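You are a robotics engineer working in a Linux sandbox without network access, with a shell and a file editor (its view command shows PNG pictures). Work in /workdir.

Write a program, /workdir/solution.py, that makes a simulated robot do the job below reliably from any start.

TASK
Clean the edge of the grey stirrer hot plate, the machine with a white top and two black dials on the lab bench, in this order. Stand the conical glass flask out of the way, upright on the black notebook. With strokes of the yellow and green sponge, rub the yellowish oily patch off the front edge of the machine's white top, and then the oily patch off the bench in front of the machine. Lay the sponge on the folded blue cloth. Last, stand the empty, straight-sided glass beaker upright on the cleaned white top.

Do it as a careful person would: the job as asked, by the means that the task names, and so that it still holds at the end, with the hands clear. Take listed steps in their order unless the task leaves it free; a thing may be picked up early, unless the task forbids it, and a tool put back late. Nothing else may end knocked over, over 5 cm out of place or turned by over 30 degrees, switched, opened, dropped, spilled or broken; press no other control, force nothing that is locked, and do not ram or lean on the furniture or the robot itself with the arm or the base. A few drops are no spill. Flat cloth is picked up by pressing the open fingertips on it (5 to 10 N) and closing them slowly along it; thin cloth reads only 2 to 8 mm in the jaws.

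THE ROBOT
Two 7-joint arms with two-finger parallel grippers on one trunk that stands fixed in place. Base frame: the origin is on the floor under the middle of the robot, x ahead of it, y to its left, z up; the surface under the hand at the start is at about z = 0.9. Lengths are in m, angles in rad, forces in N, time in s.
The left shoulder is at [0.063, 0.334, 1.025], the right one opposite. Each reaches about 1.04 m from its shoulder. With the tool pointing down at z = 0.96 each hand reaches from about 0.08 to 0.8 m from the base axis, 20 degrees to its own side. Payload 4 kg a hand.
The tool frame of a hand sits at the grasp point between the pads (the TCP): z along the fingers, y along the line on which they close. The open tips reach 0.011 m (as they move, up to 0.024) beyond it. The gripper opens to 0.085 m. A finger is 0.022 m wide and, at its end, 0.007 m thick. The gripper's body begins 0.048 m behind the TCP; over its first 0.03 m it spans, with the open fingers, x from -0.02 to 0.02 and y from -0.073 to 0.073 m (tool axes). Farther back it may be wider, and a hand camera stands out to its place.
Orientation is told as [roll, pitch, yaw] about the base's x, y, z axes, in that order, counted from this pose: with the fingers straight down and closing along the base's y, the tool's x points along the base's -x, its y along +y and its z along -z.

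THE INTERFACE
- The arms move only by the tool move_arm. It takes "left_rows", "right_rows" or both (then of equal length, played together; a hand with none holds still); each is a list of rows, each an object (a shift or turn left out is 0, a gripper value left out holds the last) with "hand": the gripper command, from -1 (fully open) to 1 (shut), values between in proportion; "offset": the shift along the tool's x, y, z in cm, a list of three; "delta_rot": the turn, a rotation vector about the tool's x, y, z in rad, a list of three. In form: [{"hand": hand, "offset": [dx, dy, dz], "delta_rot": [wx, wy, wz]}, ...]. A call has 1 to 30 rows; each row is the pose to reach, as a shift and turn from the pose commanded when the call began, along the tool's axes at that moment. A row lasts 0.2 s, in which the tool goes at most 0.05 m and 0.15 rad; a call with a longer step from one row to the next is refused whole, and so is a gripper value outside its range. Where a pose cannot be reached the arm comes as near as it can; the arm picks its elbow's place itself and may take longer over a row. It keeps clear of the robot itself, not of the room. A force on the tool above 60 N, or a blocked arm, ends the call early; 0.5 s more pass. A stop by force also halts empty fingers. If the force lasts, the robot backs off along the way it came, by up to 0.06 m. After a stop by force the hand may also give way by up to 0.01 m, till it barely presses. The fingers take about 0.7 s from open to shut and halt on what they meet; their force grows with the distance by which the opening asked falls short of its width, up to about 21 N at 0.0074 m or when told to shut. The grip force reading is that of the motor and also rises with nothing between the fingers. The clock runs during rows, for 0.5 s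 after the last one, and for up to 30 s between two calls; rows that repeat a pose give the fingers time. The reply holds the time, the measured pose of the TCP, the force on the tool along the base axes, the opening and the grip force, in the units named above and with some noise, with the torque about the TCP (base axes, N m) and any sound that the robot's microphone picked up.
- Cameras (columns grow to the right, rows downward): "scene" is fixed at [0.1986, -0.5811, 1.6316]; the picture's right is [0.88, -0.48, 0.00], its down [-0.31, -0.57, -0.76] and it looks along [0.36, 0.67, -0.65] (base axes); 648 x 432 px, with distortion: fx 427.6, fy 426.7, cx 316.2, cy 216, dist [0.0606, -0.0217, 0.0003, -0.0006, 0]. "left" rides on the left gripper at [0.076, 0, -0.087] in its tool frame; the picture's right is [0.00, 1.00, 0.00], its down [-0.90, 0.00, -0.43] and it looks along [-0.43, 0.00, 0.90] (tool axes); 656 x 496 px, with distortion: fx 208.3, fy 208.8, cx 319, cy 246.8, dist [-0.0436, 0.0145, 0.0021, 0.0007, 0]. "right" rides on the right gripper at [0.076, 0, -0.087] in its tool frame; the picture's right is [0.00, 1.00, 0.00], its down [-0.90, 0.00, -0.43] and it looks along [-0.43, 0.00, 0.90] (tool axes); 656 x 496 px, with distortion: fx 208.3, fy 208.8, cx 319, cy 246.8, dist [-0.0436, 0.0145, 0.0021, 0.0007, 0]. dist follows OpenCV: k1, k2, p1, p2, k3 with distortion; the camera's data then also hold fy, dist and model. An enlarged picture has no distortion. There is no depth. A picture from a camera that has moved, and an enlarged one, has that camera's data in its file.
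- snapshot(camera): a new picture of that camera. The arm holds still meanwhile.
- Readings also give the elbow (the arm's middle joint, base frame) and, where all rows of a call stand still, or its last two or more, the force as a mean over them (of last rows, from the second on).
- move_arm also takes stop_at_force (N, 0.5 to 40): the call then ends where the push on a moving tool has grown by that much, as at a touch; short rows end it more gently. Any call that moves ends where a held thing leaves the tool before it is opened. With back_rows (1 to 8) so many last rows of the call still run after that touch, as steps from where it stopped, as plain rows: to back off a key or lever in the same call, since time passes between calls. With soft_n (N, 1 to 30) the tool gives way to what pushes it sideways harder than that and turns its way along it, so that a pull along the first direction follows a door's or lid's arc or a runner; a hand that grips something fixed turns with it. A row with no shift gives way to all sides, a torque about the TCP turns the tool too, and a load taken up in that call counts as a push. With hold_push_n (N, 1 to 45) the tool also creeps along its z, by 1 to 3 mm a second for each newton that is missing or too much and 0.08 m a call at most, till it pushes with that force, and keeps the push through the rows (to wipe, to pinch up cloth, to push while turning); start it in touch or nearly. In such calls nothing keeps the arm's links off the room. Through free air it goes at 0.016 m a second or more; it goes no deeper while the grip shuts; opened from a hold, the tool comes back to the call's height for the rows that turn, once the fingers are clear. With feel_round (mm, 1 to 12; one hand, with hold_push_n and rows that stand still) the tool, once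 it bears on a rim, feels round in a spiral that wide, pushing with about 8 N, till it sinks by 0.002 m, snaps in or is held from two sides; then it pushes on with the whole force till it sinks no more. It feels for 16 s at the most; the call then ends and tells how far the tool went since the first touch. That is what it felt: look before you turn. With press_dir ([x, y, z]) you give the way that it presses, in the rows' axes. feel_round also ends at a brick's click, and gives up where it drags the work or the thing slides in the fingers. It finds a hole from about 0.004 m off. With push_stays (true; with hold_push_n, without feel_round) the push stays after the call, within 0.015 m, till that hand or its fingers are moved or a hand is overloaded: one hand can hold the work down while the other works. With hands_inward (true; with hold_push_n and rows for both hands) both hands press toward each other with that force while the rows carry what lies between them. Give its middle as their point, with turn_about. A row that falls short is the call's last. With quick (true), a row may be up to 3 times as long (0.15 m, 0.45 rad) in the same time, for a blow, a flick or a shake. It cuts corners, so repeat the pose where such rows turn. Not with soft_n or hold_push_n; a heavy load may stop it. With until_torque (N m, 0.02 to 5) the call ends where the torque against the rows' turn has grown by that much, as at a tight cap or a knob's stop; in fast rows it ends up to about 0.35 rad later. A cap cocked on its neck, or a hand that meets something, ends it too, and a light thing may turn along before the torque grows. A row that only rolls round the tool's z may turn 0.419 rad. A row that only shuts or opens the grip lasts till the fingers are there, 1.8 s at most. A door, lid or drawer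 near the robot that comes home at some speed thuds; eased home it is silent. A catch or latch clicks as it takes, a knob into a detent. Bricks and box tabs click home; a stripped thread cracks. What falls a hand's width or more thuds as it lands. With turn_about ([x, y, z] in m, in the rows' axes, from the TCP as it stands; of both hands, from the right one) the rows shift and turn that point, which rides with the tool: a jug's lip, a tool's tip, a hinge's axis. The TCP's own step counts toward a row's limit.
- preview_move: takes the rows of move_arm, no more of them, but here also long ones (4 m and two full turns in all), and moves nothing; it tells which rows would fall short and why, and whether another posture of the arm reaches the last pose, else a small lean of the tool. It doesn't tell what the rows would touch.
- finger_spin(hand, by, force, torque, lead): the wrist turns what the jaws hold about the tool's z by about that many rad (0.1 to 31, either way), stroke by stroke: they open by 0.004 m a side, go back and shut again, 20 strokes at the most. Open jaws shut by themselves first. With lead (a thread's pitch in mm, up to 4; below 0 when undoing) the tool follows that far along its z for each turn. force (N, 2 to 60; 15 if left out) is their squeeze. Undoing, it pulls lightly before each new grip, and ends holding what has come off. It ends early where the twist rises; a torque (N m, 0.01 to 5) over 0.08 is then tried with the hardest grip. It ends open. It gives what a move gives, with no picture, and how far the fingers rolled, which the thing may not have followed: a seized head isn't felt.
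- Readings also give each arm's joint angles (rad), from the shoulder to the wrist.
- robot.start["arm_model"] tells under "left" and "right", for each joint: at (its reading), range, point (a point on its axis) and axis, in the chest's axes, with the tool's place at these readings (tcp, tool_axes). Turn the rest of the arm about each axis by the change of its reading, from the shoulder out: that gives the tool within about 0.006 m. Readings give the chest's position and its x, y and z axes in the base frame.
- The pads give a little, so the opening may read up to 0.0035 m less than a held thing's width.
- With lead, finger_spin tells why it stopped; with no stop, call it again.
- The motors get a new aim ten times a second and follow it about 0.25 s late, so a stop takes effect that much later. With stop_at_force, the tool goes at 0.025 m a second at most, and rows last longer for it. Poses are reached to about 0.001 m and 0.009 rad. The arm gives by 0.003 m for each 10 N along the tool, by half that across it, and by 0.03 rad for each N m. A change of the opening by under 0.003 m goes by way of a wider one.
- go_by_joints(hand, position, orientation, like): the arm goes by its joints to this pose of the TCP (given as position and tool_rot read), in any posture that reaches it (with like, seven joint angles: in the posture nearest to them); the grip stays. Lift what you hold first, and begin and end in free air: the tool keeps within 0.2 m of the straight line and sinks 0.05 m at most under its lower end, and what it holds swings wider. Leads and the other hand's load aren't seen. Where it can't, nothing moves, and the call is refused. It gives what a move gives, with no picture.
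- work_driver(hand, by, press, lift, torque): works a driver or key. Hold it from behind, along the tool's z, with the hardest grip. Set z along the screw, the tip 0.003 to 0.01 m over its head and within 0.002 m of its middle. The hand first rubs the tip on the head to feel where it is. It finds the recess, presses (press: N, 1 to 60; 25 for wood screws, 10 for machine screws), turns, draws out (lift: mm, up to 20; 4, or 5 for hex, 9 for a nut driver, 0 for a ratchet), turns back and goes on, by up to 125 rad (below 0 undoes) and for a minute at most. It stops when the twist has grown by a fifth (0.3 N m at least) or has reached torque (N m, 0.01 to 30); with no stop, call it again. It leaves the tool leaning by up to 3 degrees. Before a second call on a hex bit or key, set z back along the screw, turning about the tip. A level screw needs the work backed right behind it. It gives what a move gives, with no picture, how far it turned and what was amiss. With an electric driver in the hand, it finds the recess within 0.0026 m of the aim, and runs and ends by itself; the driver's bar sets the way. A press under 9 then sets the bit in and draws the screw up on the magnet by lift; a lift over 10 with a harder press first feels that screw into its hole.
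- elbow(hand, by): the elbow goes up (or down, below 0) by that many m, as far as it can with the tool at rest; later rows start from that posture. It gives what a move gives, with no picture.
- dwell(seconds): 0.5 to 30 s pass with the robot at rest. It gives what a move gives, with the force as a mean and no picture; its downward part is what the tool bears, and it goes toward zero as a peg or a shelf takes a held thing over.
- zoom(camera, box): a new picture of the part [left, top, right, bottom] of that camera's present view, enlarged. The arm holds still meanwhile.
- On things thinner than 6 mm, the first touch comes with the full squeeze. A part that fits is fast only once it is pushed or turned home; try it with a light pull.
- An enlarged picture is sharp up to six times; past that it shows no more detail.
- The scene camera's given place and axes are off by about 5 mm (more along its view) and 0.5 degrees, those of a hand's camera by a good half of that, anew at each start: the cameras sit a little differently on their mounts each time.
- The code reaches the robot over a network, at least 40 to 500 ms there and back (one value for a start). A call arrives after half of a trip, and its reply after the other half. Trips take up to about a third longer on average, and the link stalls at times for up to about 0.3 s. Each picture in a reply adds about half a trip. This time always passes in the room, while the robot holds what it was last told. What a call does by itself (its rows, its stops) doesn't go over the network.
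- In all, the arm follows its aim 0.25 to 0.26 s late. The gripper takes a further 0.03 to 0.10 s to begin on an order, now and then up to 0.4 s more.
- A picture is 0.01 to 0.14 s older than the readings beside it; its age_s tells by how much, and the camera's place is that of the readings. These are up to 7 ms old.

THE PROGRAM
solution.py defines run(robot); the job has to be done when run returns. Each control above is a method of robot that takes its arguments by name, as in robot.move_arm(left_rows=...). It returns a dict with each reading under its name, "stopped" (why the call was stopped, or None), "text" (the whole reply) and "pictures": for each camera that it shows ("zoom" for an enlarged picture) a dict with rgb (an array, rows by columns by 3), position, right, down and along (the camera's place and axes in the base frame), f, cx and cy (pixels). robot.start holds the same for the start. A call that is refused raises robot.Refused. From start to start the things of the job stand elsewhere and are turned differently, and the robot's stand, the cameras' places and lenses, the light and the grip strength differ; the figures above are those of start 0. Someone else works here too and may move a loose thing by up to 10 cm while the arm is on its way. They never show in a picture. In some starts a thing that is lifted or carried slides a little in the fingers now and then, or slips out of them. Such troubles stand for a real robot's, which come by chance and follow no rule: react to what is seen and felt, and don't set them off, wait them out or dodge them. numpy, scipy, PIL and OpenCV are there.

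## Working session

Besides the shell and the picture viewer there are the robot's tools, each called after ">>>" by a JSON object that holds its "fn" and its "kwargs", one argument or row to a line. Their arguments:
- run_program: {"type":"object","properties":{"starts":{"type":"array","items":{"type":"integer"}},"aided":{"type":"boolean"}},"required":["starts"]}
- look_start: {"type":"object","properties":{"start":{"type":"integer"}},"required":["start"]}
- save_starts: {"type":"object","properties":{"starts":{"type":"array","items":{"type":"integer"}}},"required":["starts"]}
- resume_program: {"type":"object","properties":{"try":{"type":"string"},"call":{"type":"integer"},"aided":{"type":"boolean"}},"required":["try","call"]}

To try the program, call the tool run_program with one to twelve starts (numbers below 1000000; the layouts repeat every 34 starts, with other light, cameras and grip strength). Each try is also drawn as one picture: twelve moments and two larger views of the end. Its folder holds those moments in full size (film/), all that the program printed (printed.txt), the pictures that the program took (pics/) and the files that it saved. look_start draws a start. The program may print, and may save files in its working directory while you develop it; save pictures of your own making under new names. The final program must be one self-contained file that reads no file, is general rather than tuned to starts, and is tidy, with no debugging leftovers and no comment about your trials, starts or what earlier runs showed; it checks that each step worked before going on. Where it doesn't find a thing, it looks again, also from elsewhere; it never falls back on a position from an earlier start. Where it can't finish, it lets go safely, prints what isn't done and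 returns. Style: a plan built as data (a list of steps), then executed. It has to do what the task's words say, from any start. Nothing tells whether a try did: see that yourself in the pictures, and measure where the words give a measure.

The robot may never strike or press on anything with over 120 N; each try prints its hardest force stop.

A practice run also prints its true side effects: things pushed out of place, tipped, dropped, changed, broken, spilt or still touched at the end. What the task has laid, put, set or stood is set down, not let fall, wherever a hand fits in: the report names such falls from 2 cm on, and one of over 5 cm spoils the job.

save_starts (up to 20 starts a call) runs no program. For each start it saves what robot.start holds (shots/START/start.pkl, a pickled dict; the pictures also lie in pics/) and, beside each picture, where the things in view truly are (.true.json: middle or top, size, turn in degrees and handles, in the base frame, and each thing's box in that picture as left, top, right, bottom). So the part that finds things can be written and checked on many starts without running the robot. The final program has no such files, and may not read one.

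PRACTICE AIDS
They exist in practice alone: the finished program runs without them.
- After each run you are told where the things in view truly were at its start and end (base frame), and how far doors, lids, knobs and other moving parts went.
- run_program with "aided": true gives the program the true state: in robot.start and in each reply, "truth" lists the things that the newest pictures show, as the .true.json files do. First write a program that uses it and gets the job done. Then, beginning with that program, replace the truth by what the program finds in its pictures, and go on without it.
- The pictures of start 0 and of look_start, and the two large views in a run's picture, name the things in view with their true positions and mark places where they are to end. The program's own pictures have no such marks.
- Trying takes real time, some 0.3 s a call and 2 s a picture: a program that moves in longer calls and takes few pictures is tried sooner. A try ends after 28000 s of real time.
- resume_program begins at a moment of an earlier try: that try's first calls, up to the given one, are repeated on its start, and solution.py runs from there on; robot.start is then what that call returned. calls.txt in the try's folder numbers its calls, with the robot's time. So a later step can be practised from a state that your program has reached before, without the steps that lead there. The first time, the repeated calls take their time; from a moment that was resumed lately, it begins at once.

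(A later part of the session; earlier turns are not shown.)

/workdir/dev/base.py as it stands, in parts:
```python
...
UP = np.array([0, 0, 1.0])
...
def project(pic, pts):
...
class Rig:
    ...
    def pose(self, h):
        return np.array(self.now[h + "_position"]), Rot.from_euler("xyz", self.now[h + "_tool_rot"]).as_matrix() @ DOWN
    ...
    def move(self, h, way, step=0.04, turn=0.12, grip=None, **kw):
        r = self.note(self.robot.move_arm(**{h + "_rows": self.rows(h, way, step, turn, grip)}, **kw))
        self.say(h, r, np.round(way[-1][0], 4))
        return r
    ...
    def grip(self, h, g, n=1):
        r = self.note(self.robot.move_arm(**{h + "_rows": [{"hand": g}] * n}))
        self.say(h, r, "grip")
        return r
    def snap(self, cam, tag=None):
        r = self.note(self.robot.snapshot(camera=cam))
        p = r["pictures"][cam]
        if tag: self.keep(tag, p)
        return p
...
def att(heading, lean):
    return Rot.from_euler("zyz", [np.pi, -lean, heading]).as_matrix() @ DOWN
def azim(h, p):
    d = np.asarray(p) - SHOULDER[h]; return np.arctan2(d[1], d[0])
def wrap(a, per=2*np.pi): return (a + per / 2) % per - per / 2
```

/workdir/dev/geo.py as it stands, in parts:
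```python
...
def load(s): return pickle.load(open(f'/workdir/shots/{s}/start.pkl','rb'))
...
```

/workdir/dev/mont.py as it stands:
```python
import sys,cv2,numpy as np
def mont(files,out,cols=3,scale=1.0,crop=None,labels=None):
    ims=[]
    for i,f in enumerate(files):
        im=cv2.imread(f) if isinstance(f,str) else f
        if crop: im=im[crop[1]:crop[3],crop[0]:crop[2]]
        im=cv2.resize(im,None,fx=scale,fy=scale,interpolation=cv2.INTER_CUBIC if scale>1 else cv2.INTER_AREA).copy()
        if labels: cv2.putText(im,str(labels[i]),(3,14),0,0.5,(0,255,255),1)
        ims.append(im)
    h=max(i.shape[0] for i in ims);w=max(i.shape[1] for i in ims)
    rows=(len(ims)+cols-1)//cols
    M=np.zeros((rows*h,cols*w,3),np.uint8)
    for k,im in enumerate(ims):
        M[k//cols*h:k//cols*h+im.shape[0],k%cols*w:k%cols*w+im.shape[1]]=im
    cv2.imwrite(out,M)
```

>>> {"fn": "run_program", "kwargs": {
  "starts": [8],
  "aided": true
}}

```text
start 8: the program ran to its end; ended at 83 s after 48 calls; force stops 0; side effects: sponge is still touched; picture: runs/004_start8/film.png
truly, at the start (base frame, m): conical flask middle [0.658, 0.17, 1.072], turned 90.0 degrees; notebook middle [0.52, -0.21, 0.906], turned 90.0 degrees; sponge middle [0.55, -0.032, 0.916]; folded cleaning cloth middle [0.803, -0.054, 0.91], turned -82.0 degrees; lab beaker middle [0.38, 0.253, 0.947], turned -100.0 degrees; plate top [0.678, 0.17, 1.0], turned -90.0 degrees; stirrer plate heat dial middle [0.521, 0.215, 0.95], turned to 270.0 degrees (shut 270.0, open 0.0); stirrer plate stir dial middle [0.521, 0.125, 0.95], turned to 0.0 degrees (shut 0.0, open 180.0); lab balance side door middle [0.618, 0.339, 1.091], slid to 0.0 (shut 0.0, open 0.108); stirring rod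 middle [0.368, -0.25, 0.903], turned -87.0 degrees; lab balance tare button middle [0.473, 0.378, 0.951], slid to -0.0 (shut 0.0, open 0.002); stirrer plate middle [0.662, 0.17, 0.95], turned -90.0 degrees; measuring cylinder middle [0.718, -0.22, 1.025], turned -90.0 degrees; balance pan middle [0.618, 0.44, 0.993], turned 90.0 degrees
truly, at the end (base frame, m): conical flask middle [0.522, -0.212, 0.985], turned 62.0 degrees; notebook middle [0.52, -0.21, 0.906], turned 90.0 degrees; sponge middle [0.539, 0.094, 1.064]; folded cleaning cloth middle [0.803, -0.054, 0.91], turned -82.0 degrees; lab beaker middle [0.38, 0.253, 0.947], turned -100.0 degrees; plate top [0.678, 0.17, 1.0], turned -90.0 degrees; stirrer plate stir dial middle [0.521, 0.125, 0.95], turned to 0.0 degrees (shut 0.0, open 180.0); stirrer plate heat dial middle [0.521, 0.215, 0.95], turned to 270.0 degrees (shut 270.0, open 0.0); stirrer plate middle [0.662, 0.17, 0.95], turned -90.0 degrees; lab balance side door middle [0.618, 0.339, 1.091], slid to 0.0 (shut 0.0, open 0.108); lab balance tare button middle [0.473, 0.378, 0.951], slid to -0.0 (shut 0.0, open 0.002); balance pan middle [0.618, 0.44, 0.993], turned 90.0 degrees; stirrer plate cord middle [0.86, 0.058, 0.909]; measuring cylinder middle [0.718, -0.22, 1.025], turned -90.0 degrees; top lab bench drawer middle [0.617, 0.292, 0.776], slid to 0.0 (shut 0.0, open 0.525); lab balance middle [0.593, 0.44, 1.055], turned -90.0 degrees
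truly, parts that move: stirrer plate heat dial turns from 270 (shut) to 0 (open) degrees: 270 at the start, 270 to 270 on the way, 270 at the end; stirrer plate stir dial turns from 0 (shut) to 180 (open) degrees: 0 at the start, 0 to 0 on the way, 0 at the end; lab balance side door slides from 0 (shut) to 108 (open) mm: 0 at the start, 0 to 0 on the way, 0 at the end; lab balance tare button slides from 0 (shut) to 2 (open) mm: -0 at the start, -0 to -0 on the way, -0 at the end; right lab bench gas tap turns from 0 (shut) to 88 (open) degrees: 0 at the start, 0 to 0 on the way, 0 at the end; socket switch turns from -7 (shut) to 7 (open) degrees: -7 at the start, -7 to -7 on the way, -7 at the end; second socket switch turns from -7 (shut) to 7 (open) degrees: 7 at the start, 7 to 7 on the way, 7 at the end; top lab bench drawer slides from 0 (shut) to 525 (open) mm: 0 at the start, 0 to 0 on the way, 0 at the end
, 1.0441] [-0.003, 0.45, -2.411] F [0.2, 0.8, 1.1] T [-0.01, 0.02, -0.02] w 0.0212 21.9 None
64.2 right [0.628 0.17  1.015] [0.6278, 0.1706, 1.0385] [-0.002, 0.45, -2.411] F [1.2, -1.0, 0.3] T [-0.01, 0.0, -0.02] w 0.0212 22.4 stopped in row 5 (right hand): the force on the tool changed by as much as was asked; the commanded pose now lies on the row's line, as far along as the tool got
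68.8 right [0.6278 0.1706 1.0385] [0.6282, 0.1681, 1.0325] [0.005, 0.449, -2.415] F [-0.6, -3.0, 4.9] T [-0.01, -0.05, 0.02] w 0.0215 22.7 None
['chest position: [-0.0002, 0.0001, 1.0248]', 'chest axes: [[1.0, 0.0, 0.0001], [0.0, 1.0, 0.0001], [-0.0001, -0.0001, 1.0]]']
70.7 right [0.5385 0.0901 1.09  ] [0.5387, 0.0909, 1.0883] [0.002, 0.447, -2.414] F [0.5, -0.5, 0.4] T [-0.01, 0.0, 0.0] w 0.0213 21.3 None
zoom [257, 96, 380, 217] {'position': array([0.5621, 0.1114, 1.2   ]), 'right': array([ 0.6641, -0.7477,  0.0027]), 'down': array([-0.7477, -0.6641, -0.0021]), 'along': array([ 3.4e-03, -6.0e-04, -1.0e+00]), 'f': 836.5, 'cx': 330.6, 'cy': 621.0, 'age_s': 0.097, 'rgb': (502, 656, 3)}
73.2 right [0.628 0.17  1.045] [0.6269, 0.171, 1.0422] [-0.004, 0.452, -2.414] F [-0.2, 0.0, 0.3] T [-0.03, 0.01, -0.03] w 0.0213 21.3 None
74.9 right [0.628 0.17  1.015] [0.6271, 0.1714, 1.0382] [-0.002, 0.452, -2.416] F [0.1, -0.5, 1.4] T [-0.01, 0.0, -0.01] w 0.0213 21.7 stopped in row 5 (right hand): the force on the tool changed by as much as was asked; the commanded pose now lies on the row's line, as far along as the tool got
79.5 right [0.6271 0.1714 1.0382] [0.6294, 0.1671, 1.0281] [0.003, 0.456, -2.41] F [-0.6, -6.2, 10.6] T [-0.11, -0.02, -0.02] w 0.0219 23.4 None
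['chest position: [-0.0003, -0.0, 1.0248]', 'chest axes: [[1.0, 0.0, 0.0002], [0.0, 1.0, 0.0002], [-0.0002, -0.0002, 1.0]]']
zoom [319, 146, 405, 221] {'position': array([ 0.6041, -0.7507,  1.532 ]), 'right': array([0.9959, 0.09  , 0.    ]), 'down': array([ 0.0485, -0.5367, -0.8423]), 'along': array([-0.0758,  0.8389, -0.5389]), 'f': 2585.4, 'cx': 58.1, 'cy': 407.2, 'age_s': 0.082, 'rgb': (436, 648, 3)}
82.0 right [0.5385 0.0901 1.09  ] [0.5381, 0.0929, 1.0827] [-0.005, 0.443, -2.416] F [-0.1, 0.2, 0.2] T [-0.02, -0.02, 0.0] w 0.0212 22.0 None
zoom [258, 92, 384, 217] {'position': array([0.5628, 0.1128, 1.1951]), 'right': array([ 0.6649, -0.747 , -0.0036]), 'down': array([-0.747 , -0.6649,  0.0036]), 'along': array([-5.1e-03,  4.0e-04, -1.0e+00]), 'f': 808.8, 'cx': 320.4, 'cy': 617.1, 'age_s': 0.108, 'rgb': (502, 656, 3)}
```

```bash
cd /workdir; grep -v '^zoom' runs/004_start8/printed.txt | cut -c1-170 | sed -n 10,21p; cd dev; python3 -c "
from mont import *
N=['survey','survey_left','right_flask_full','held','right_flask_nb','sponge_full','scene_sponge','patch0_full','patch0','patch1','patch3','scene_wipe']
mont([f'../runs/004_start8/x_{s}.png' for s in N],'m1.png',4,0.75,labels=N)"
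```

```text
32.0 right [ 0.464  -0.2221  1.1071] [0.4635, -0.2237, 1.1078] [0.003, 0.703, -2.939] F [0.0, 0.9, 0.3] T [0.01, 0.05, 0.01] w 0.0853 0.0 None
36.6 right [ 0.5174 -0.0033  1.018 ] [0.5175, 0.0007, 1.0196] [-0.005, 0.45, 2.421] F [0.2, 0.1, -0.3] T [0.01, 0.0, 0.0] w 0.0853 0.1 None
39.7 right [ 0.55  -0.032  0.928] [0.55, -0.0346, 0.9255] [-0.002, 0.448, 2.412] F [-0.1, -0.1, 0.3] T [0.04, -0.01, 0.01] w 0.0853 0.0 None
42.5 right grip [0.5504, -0.0336, 0.9306] [-0.005, 0.449, 2.412] F [-0.4, 0.5, 8.0] T [0.01, 0.0, 0.0] w 0.0219 23.6 None
45.8 right [ 0.55  -0.032  1.078] [0.5503, -0.0324, 1.0743] [0.005, 0.447, 2.419] F [-0.5, 0.2, -0.6] T [-0.01, 0.0, 0.0] w 0.0212 21.2 None
49.2 right [0.5385 0.0901 1.09  ] [0.5375, 0.0908, 1.0901] [0.005, 0.45, -2.41] F [-1.1, 0.6, 0.1] T [-0.03, 0.02, -0.01] w 0.0212 21.7 None
51.8 right [0.628 0.17  1.045] [0.6261, 0.1697, 1.0433] [0.0, 0.445, -2.405] F [0.2, 0.0, -0.3] T [0.0, -0.01, -0.02] w 0.0212 21.8 None
53.5 right [0.628 0.17  1.015] [0.6277, 0.1702, 1.0387] [-0.002, 0.445, -2.414] F [-1.4, 0.4, 1.4] T [0.02, 0.01, -0.01] w 0.0212 22.1 stopped in row 5 (right hand): the 
58.1 right [0.6277 0.1702 1.0387] [0.6297, 0.1681, 1.0331] [0.003, 0.457, -2.416] F [0.5, -2.4, 4.8] T [-0.08, -0.01, -0.01] w 0.0215 23.3 None
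['chest position: [-0.0002, 0.0001, 1.0248]', 'chest axes: [[1.0, 0.0, 0.0001], [0.0, 1.0, 0.0001], [-0.0001, -0.0001, 1.0]]']
59.9 right [0.5385 0.0901 1.09  ] [0.5379, 0.0914, 1.0868] [-0.003, 0.452, -2.411] F [0.2, 0.9, -0.7] T [0.04, 0.05, 0.01] w 0.0212 22.0 None
62.4 right [0.628 0.17  1.045] [0.6282, 0.1697, 1.0441] [-0.003, 0.45, -2.411] F [0.2, 0.8, 1.1] T [-0.01, 0.02, -0.02] w 0.0212 21.9 None
```

View /workdir/dev/m1.png

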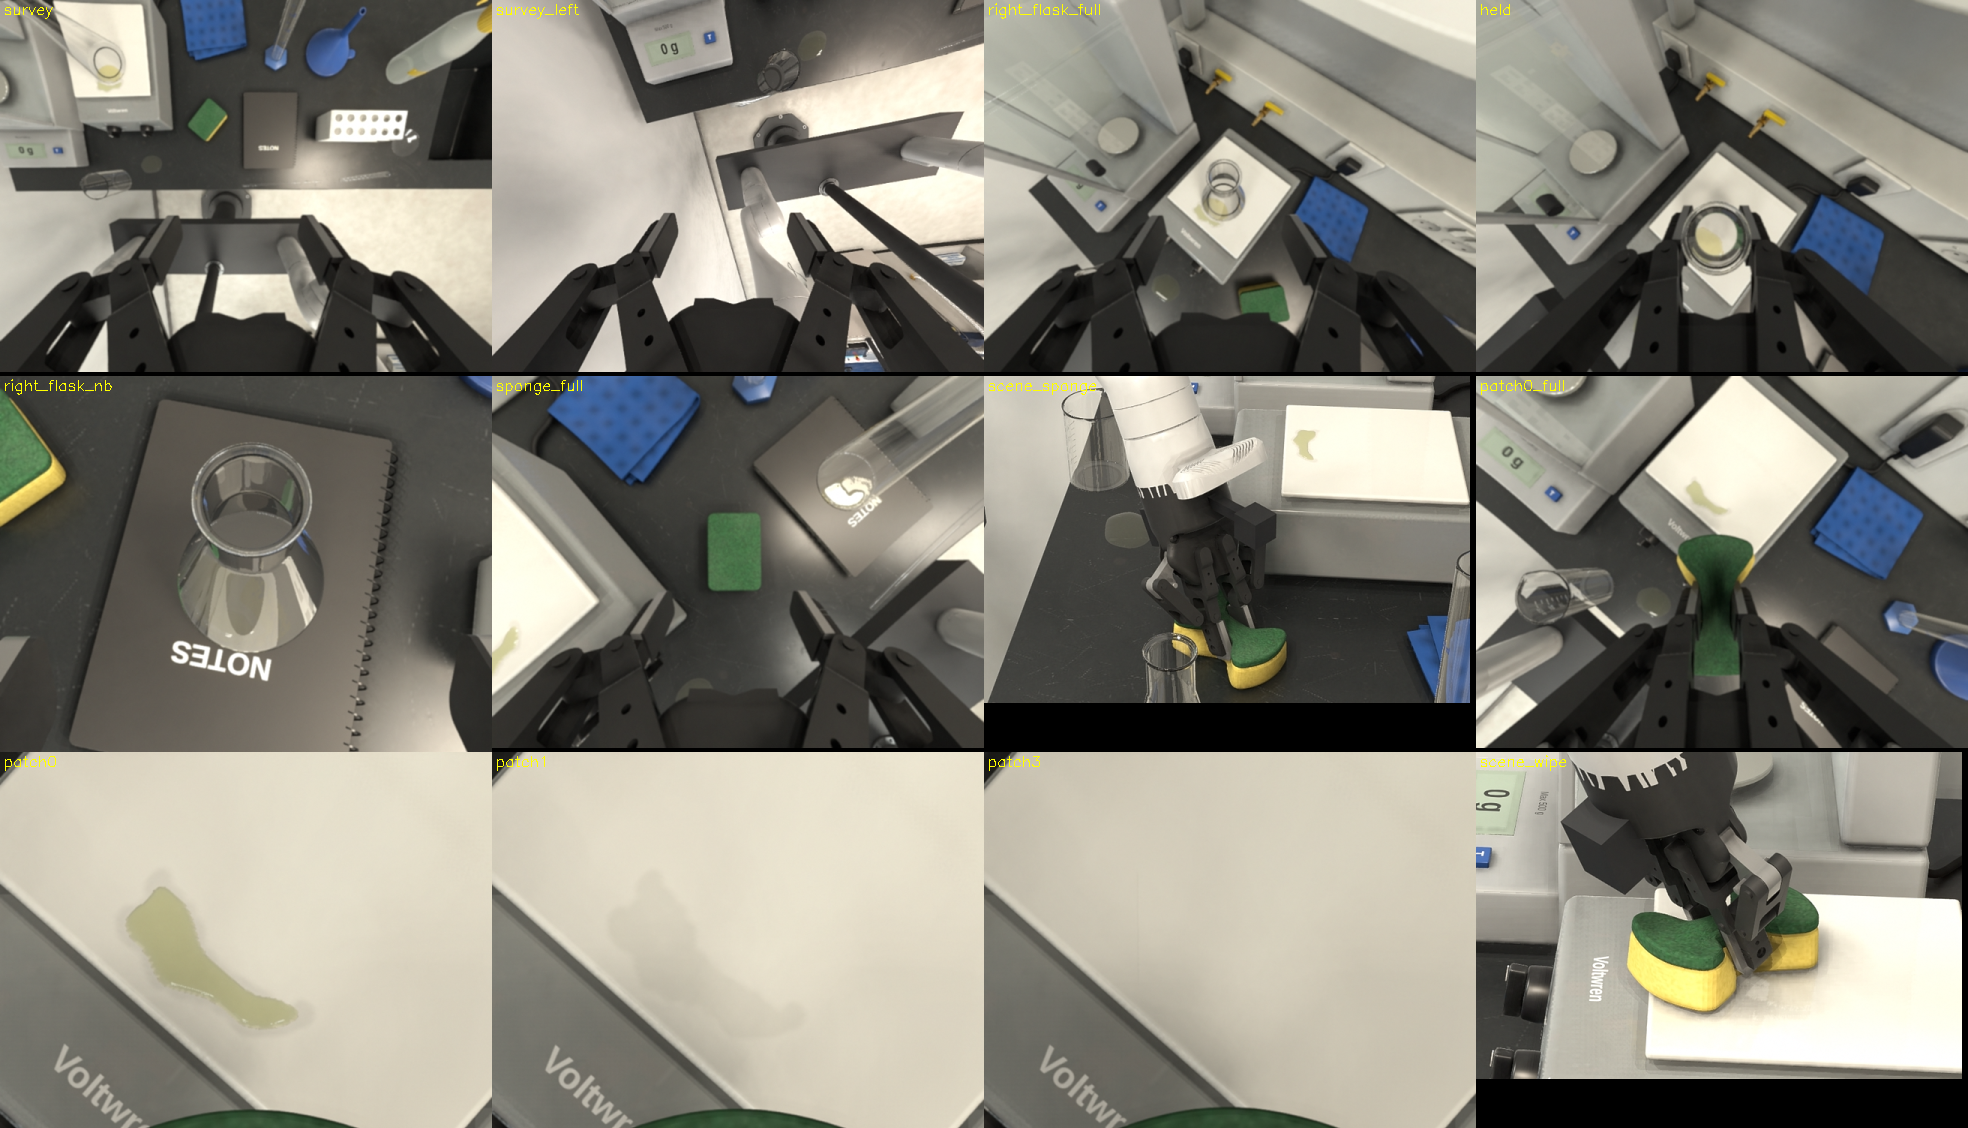

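```bash
cd /workdir; grep -v '^zoom' runs/004_start8/printed.txt | cut -c1-370 | sed -n 1,9p; head -c 1200 runs/004_start8/calls.txt; python3 -c "
import pickle
print(pickle.load(open('runs/004_start8/x_survey_left.pkl','rb'))[2]['text'])"; du -sh runs/*; df -h . | tail -1
```

```text
5.4 left [0.25 0.38 1.28] [0.253, 0.3776, 1.275] [0.0, 0.002, 2.944] F [-0.5, -0.5, -1.4] T [0.03, 0.03, 0.01] w 0.0851 0.0 None
11.0 right [ 0.4  -0.12  1.28] [0.4, -0.1201, 1.2807] [-0.003, 0.259, 3.138] F [0.3, -0.3, -0.2] T [0.01, 0.02, 0.04] w 0.0852 0.0 None
14.5 right [0.6138 0.1325 1.1938] [0.6141, 0.1332, 1.193] [0.007, 0.695, -2.435] F [-0.5, -0.6, -0.2] T [0.04, 0.0, 0.06] w 0.0852 0.0 None
17.4 right [0.658 0.17  1.125] [0.6575, 0.1704, 1.1251] [-0.004, 0.702, -2.442] F [-0.4, -1.0, -0.3] T [0.0, -0.02, 0.03] w 0.0852 0.1 None
19.2 right grip [0.6569, 0.1704, 1.1253] [-0.004, 0.703, -2.442] F [0.0, -1.0, -0.2] T [0.02, -0.02, 0.05] w 0.036 25.7 None
20.6 right [0.658 0.17  1.155] [0.6582, 0.1692, 1.1546] [-0.004, 0.702, -2.442] F [0.5, 0.9, -0.9] T [0.01, 0.0, -0.04] w 0.036 25.7 None
26.3 right [ 0.52 -0.21  1.05] [0.5219, -0.2109, 1.0502] [0.005, 0.7, -2.934] F [-0.3, 0.5, -0.2] T [0.0, 0.02, -0.05] w 0.036 25.8 None
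28.8 right [ 0.52  -0.21   1.025] [0.5213, -0.2099, 1.0386] [0.005, 0.698, -2.932] F [0.4, -0.7, 1.1] T [0.04, 0.03, -0.01] w 0.036 25.6 stopped in row 9 (right hand): the force on the tool changed by as much as was asked; the commanded pose now lies on the row's line, as far along as the tool got
30.2 right grip [0.5208, -0.2106, 1.0383] [0.003, 0.698, -2.939] F [-0.1, 1.6, 0.3] T [0.0, 0.0, -0.01] w 0.0853 0.0 None
1 5.4 s move_arm
2 11.0 s move_arm
3 11.3 s snapshot
4 11.8 s snapshot
5 14.5 s move_arm
6 14.8 s snapshot
7 15.2 s zoom
8 17.4 s move_arm
9 19.2 s move_arm
10 20.6 s move_arm
11 20.9 s snapshot
12 26.3 s move_arm
13 28.8 s move_arm
14 30.2 s move_arm
15 32.0 s move_arm
16 32.3 s snapshot
17 32.7 s zoom
18 36.6 s move_arm
19 36.9 s snapshot
20 37.3 s zoom
21 39.7 s move_arm
22 42.5 s move_arm
23 42.8 s snapshot
24 43.2 s zoom
25 45.8 s move_arm
26 49.2 s move_arm
27 49.6 s snapshot
28 50.0 s zoom
29 51.8 s move_arm
30 53.5 s move_arm
31 58.1 s move_arm
32 59.9 s move_arm
33 60.2 s snapshot
34 60.6 s zoom
35 62.4 s move_arm
36 64.2 s move_arm
37 68.8 s move_arm
38 70.7 s move_arm
39 71.0 s snapshot
40 71.4 s zoom
41 73.2 s move_arm
42 74.9 s move_arm
43 79.5 s move_arm
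44 79.8 s snapshot
45 80.1 s zoom
46 82.0 s move_arm
47 82.3 s snapshot
48 82.8 s zoom
clock: 11.0
left_position: [0.2531, 0.3776, 1.275]
left_tool_rot: [0.0, 0.002, 2.942]
left_ft_force: [-0.1, -0.1, -0.3]
left_torque: [-0.01, -0.02, 0.05]
left_grip_width: 0.0851
left_grasp_force: 0.1
left_joint angles: [-0.227, -0.192, 0.014, 1.278, 0.002, 2.053, 0.442]
left_elbow: [-0.0169, 0.3171, 1.4373]
right_position: [0.4, -0.1201, 1.2807]
right_tool_rot: [-0.003, 0.259, 3.138]
right_ft_force: [0.3, -0.3, -0.2]
right_torque: [0.01, 0.02, 0.04]
right_grip_width: 0.0852
right_grasp_force: 0.0
right_joint angles: [0.838, 0.12, 0.209, 1.0, 0.129, 1.812, -0.592]
right_elbow: [0.0994, -0.2958, 1.4408]
right joints allow a turn about the tool's z of: [2.443, -3.665]
chest position: [-0.0001, 0.0002, 1.0248]
chest axes: [[1.0, 0.0, 0.0], [0.0, 1.0, 0.0], [0.0, 0.0, 1.0]]
21M	runs/003_start5
21M	runs/004_start8
/dev/vda        252G  1.5G   80G   2% /
```

```bash
cd /workdir; cat > dev/aided.py <<'E'

class G(Rig):
    n = 0
    def note(self, r):
        old = {k: np.array(v.get("centre", v.get("top"))) for k, v in self.truth.items()}
        Rig.note(self, r)
        for k, v in self.truth.items():
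            if k in old and "centre" in v and np.linalg.norm(old[k] - v["centre"]) > 0.003:
                print("      *", k, v["centre"], v.get("tilt"), v.get("yaw"))
        extra = [l for l in r.get("text", "").split("\n") if not l.startswith(("clock", "left_", "right_", "chest", "left joints", "right joints", "stopped in"))]
        if extra: print("      !", extra)
        return r
    def keep(self, tag, p):
        self.n += 1
        pickle.dump((dict(p, rgb=cv2.imencode(".png", p["rgb"])[1]), dict(self.truth), {k: v for k, v in self.now.items() if k not in ("pictures", "truth")}), open(f"x_{self.n:03d}_{tag}.pkl", "wb"))
    def where(self, h):
        p, R = self.pose(h)
        az = azim(h, p)
        hd = az + wrap(np.arctan2(R[0, 1], -R[1, 1]) - az)
        return np.array([*p, hd, np.arctan2(R[2, 0], -R[2, 2])])
    def go(self, h, *way, step=0.04, **kw):
        q = self.where(h); pts = []
        for w in way:
            w = np.array(w, float)
            n = int(max(1, np.ceil(np.linalg.norm(w[:3] - q[:3]) / step), np.ceil(np.linalg.norm(w[3:] - q[3:]) / 0.125)))
            pts += [q + (w - q) * i / n for i in range(1, n + 1)]; q = w
        if not kw: pts += [q]
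        for i in range(0, len(pts), 30):
            r = self.move(h, [(x[:3], att(*x[3:])) for x in pts[i:i + 30]], step=1, turn=1, **kw)
            if r["stopped"]: break
        return r
    def zoom(self, cam, c, rad, tag=None):
        p = self.snap(cam)
        uv = project(p, np.array(c) + rad * np.array([[1,0,0],[0,1,0],[-1,0,0],[0,-1,0],[.7,.7,0],[.7,-.7,0],[-.7,.7,0],[-.7,-.7,0]]))
        H, W = p["rgb"].shape[:2]
        box = [int(max(0, uv[:, 0].min())), int(max(0, uv[:, 1].min())), int(min(W, uv[:, 0].max())), int(min(H, uv[:, 1].max()))]
        z = self.note(self.robot.zoom(camera=cam, box=box))["pictures"]["zoom"]
        self.keep(tag + "_full", p); self.keep(tag + "_zoom", z)
        return z

def back(q, d):
    q = np.array(q, float); q[:3] -= d * att(*q[3:])[:, 2]; return q
def at_z(q, z):
    q = np.array(q, float); q[2] = z; return q

def run(robot):
    g = G(robot)
    T = g.truth
    for c, p in robot.start["pictures"].items(): g.keep("start_" + c, p)
    C = lambda n: np.array(T[n]["centre"])
    p = T['stirrer plate stir dial']['pivot']; plate = np.array([p[0]+0.146,p[1]+0.045,1.0])
    L = 0.45
    g.go("left", [0.30, 0.35, 1.26, 0, 0.35]); g.snap("left", "survey_left")
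    g.go("right", [0.41, -0.11, 1.28, 0, 0.33]); g.snap("right", "survey_right")
    print("FLASK")
    for k in range(4):
        fl = C("conical flask")
        q = [fl[0], fl[1], fl[2] + 0.053, azim("right", fl), 0.65]
        g.go("right", back(q, 0.08)); g.zoom("right", fl + 0.0 * UP, 0.08, "flask")
        if np.linalg.norm(C("conical flask") - fl) > 0.003: continue
        g.go("right", q, step=0.005, stop_at_force=4); g.snap("right", "flask_in")
        if np.linalg.norm(C("conical flask") - fl) > 0.003: g.go("right", back(q, 0.08)); continue
        g.grip("right", 1)
        r = g.go("right", at_z(q, q[2] + 0.02), step=0.01); g.snap("right", "flask_held")
        if r["right_grip_width"] > 0.03: break
        g.grip("right", -1)
    for k in range(3):
        nb = C("notebook")
        q = [nb[0], nb[1], 1.145, azim("right", nb), 0.65]
        g.go("right", q, step=0.03); g.snap("right", "over_notebook"); g.snap("scene", "over_notebook_scene")
        if np.linalg.norm(C("notebook") - nb) < 0.003: break
    g.go("right", at_z(q, 1.05), step=0.025); g.snap("right", "low_notebook")
    g.go("right", at_z(q, 1.025), step=0.002, stop_at_force=3)
    g.grip("right", -1)
    g.go("right", back(g.where("right"), 0.09), step=0.02)
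    g.zoom("right", nb + 0.08 * UP, 0.09, "flask_set")
    print("SPONGE")
    g.go("right", at_z(g.where("right"), 1.13))
    for k in range(4):
        sp = C("sponge"); c = np.array(T["sponge"]["corners"]); e = max([c[1]-c[0], c[2]-c[1]], key=lambda v: np.hypot(*v[:2]))
        az = azim("right", sp) - 0.3; hd = az + wrap(np.arctan2(e[1], e[0]) - az, np.pi)
        q = [sp[0], sp[1], 0.928, hd, L]
        g.go("right", at_z(back(q, 0.1), 1.12), back(q, 0.1)); g.snap("right", "sponge")
        if np.linalg.norm(C("sponge") - sp) > 0.003: continue
        g.go("right", q, step=0.015); g.snap("right", "sponge_in")
        if np.linalg.norm(C("sponge") - sp) > 0.003: g.go("right", back(q, 0.1)); continue
        for w in (0.05, 0.04, 0.03): g.grip("right", 1 - 2 * w / 0.085)
        g.go("right", at_z(q, 1.09), step=0.02); g.snap("right", "sponge_held")
        if C("sponge")[2] > 1: break
    for name, patch in (("plate", plate + [-0.045, 0, 0]), ("bench", plate + [-0.255, -0.01, -0.1])):
        print("WIPE", name)
        hd = azim("right", patch) if name == "plate" else 1.3
        f = np.array([np.cos(hd), np.sin(hd), 0])
        view = [*(patch - 0.12 * f)[:2], patch[2] + 0.11, hd, L]
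        g.go("right", at_z(g.where("right"), 1.11), at_z(view, 1.11), view)
        g.zoom("right", patch, 0.08, name + "0"); g.zoom("left", patch, 0.09, name + "0_left")
        y = np.array([0, 0.04, 0, 0, 0]) if name == "plate" else np.array([0.025, 0, 0, 0, 0])
        q = np.array([*patch, hd, L]) + (0 if name == "plate" else np.array([0, -0.015, 0, 0, 0]))
        for k, F in enumerate([6, 6, 6]):
            g.go("right", at_z(q, patch[2] + 0.048))
            g.go("right", at_z(q, patch[2] + 0.026), step=0.003, stop_at_force=3)
            p0 = g.where("right")
            g.go("right", p0 + y, p0 - y, p0 + y, p0, step=0.01, hold_push_n=F, press_dir=(att(hd, L).T @ -UP).tolist())
            g.go("right", at_z(q, patch[2] + 0.06), view)
            g.zoom("right", patch, 0.08, f"{name}{k+1}")
    print("CLOTH")
    g.go("right", at_z(g.where("right"), 1.11))
    for k in range(3):
        cl = C("folded cleaning cloth")
        q = np.array([cl[0], cl[1], 0.975, azim("right", cl), L])
        v = at_z(back(q, 0.3), 1.11)
        g.go("right", v); g.snap("right", "cloth")
        if np.linalg.norm(C("folded cleaning cloth") - cl) < 0.003: break
    g.go("right", q, step=0.025); g.snap("right", "cloth_low")
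    g.go("right", at_z(q, 0.94), step=0.003, stop_at_force=2)
    g.grip("right", -1)
    g.go("right", back(g.where("right"), 0.06), v, step=0.025); g.snap("right", "sponge_set")
    g.go("right", [0.42, -0.12, 1.2, 0.2, L]); g.snap("right", "park")
    print("BEAKER")
    g.snap("left", "beaker_far")
    for k in range(4):
        bk = C("lab beaker")
        q = [bk[0], bk[1], 0.975, 0, 0.35]
        g.go("left", at_z(back(q, 0.08), 1.15), back(q, 0.08)); g.zoom("left", bk + 0.048 * UP, 0.07, "beaker")
        if np.linalg.norm(C("lab beaker") - bk) > 0.003: continue
        g.go("left", q, step=0.005, stop_at_force=4); g.snap("left", "beaker_in")
        if np.linalg.norm(C("lab beaker") - bk) > 0.003: g.go("left", back(q, 0.08)); continue
        g.grip("left", 1)
        r = g.go("left", at_z(q, 1.095), step=0.015); g.snap("left", "beaker_held")
        if r["left_grip_width"] > 0.03: break
        g.grip("left", -1)
    q = [plate[0], plate[1], 1.095, azim("left", plate), 0.35]
    g.go("left", [g.where("left")[0], plate[1], 1.095, 0, 0.35], q, step=0.03); g.snap("left", "over_plate")
    g.go("left", at_z(q, 1.06), step=0.002, stop_at_force=3)
    g.grip("left", -1)
    g.go("left", back(g.where("left"), 0.08), step=0.015)
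    g.zoom("left", plate + 0.095 * UP, 0.07, "beaker_set")
    g.go("left", [0.35, 0.25, 1.26, 0, 0.35]); g.snap("left", "end_left"); g.snap("scene", "end_scene")
E
cat dev/base.py dev/aided.py > solution.py
```

```text
(no output)
```

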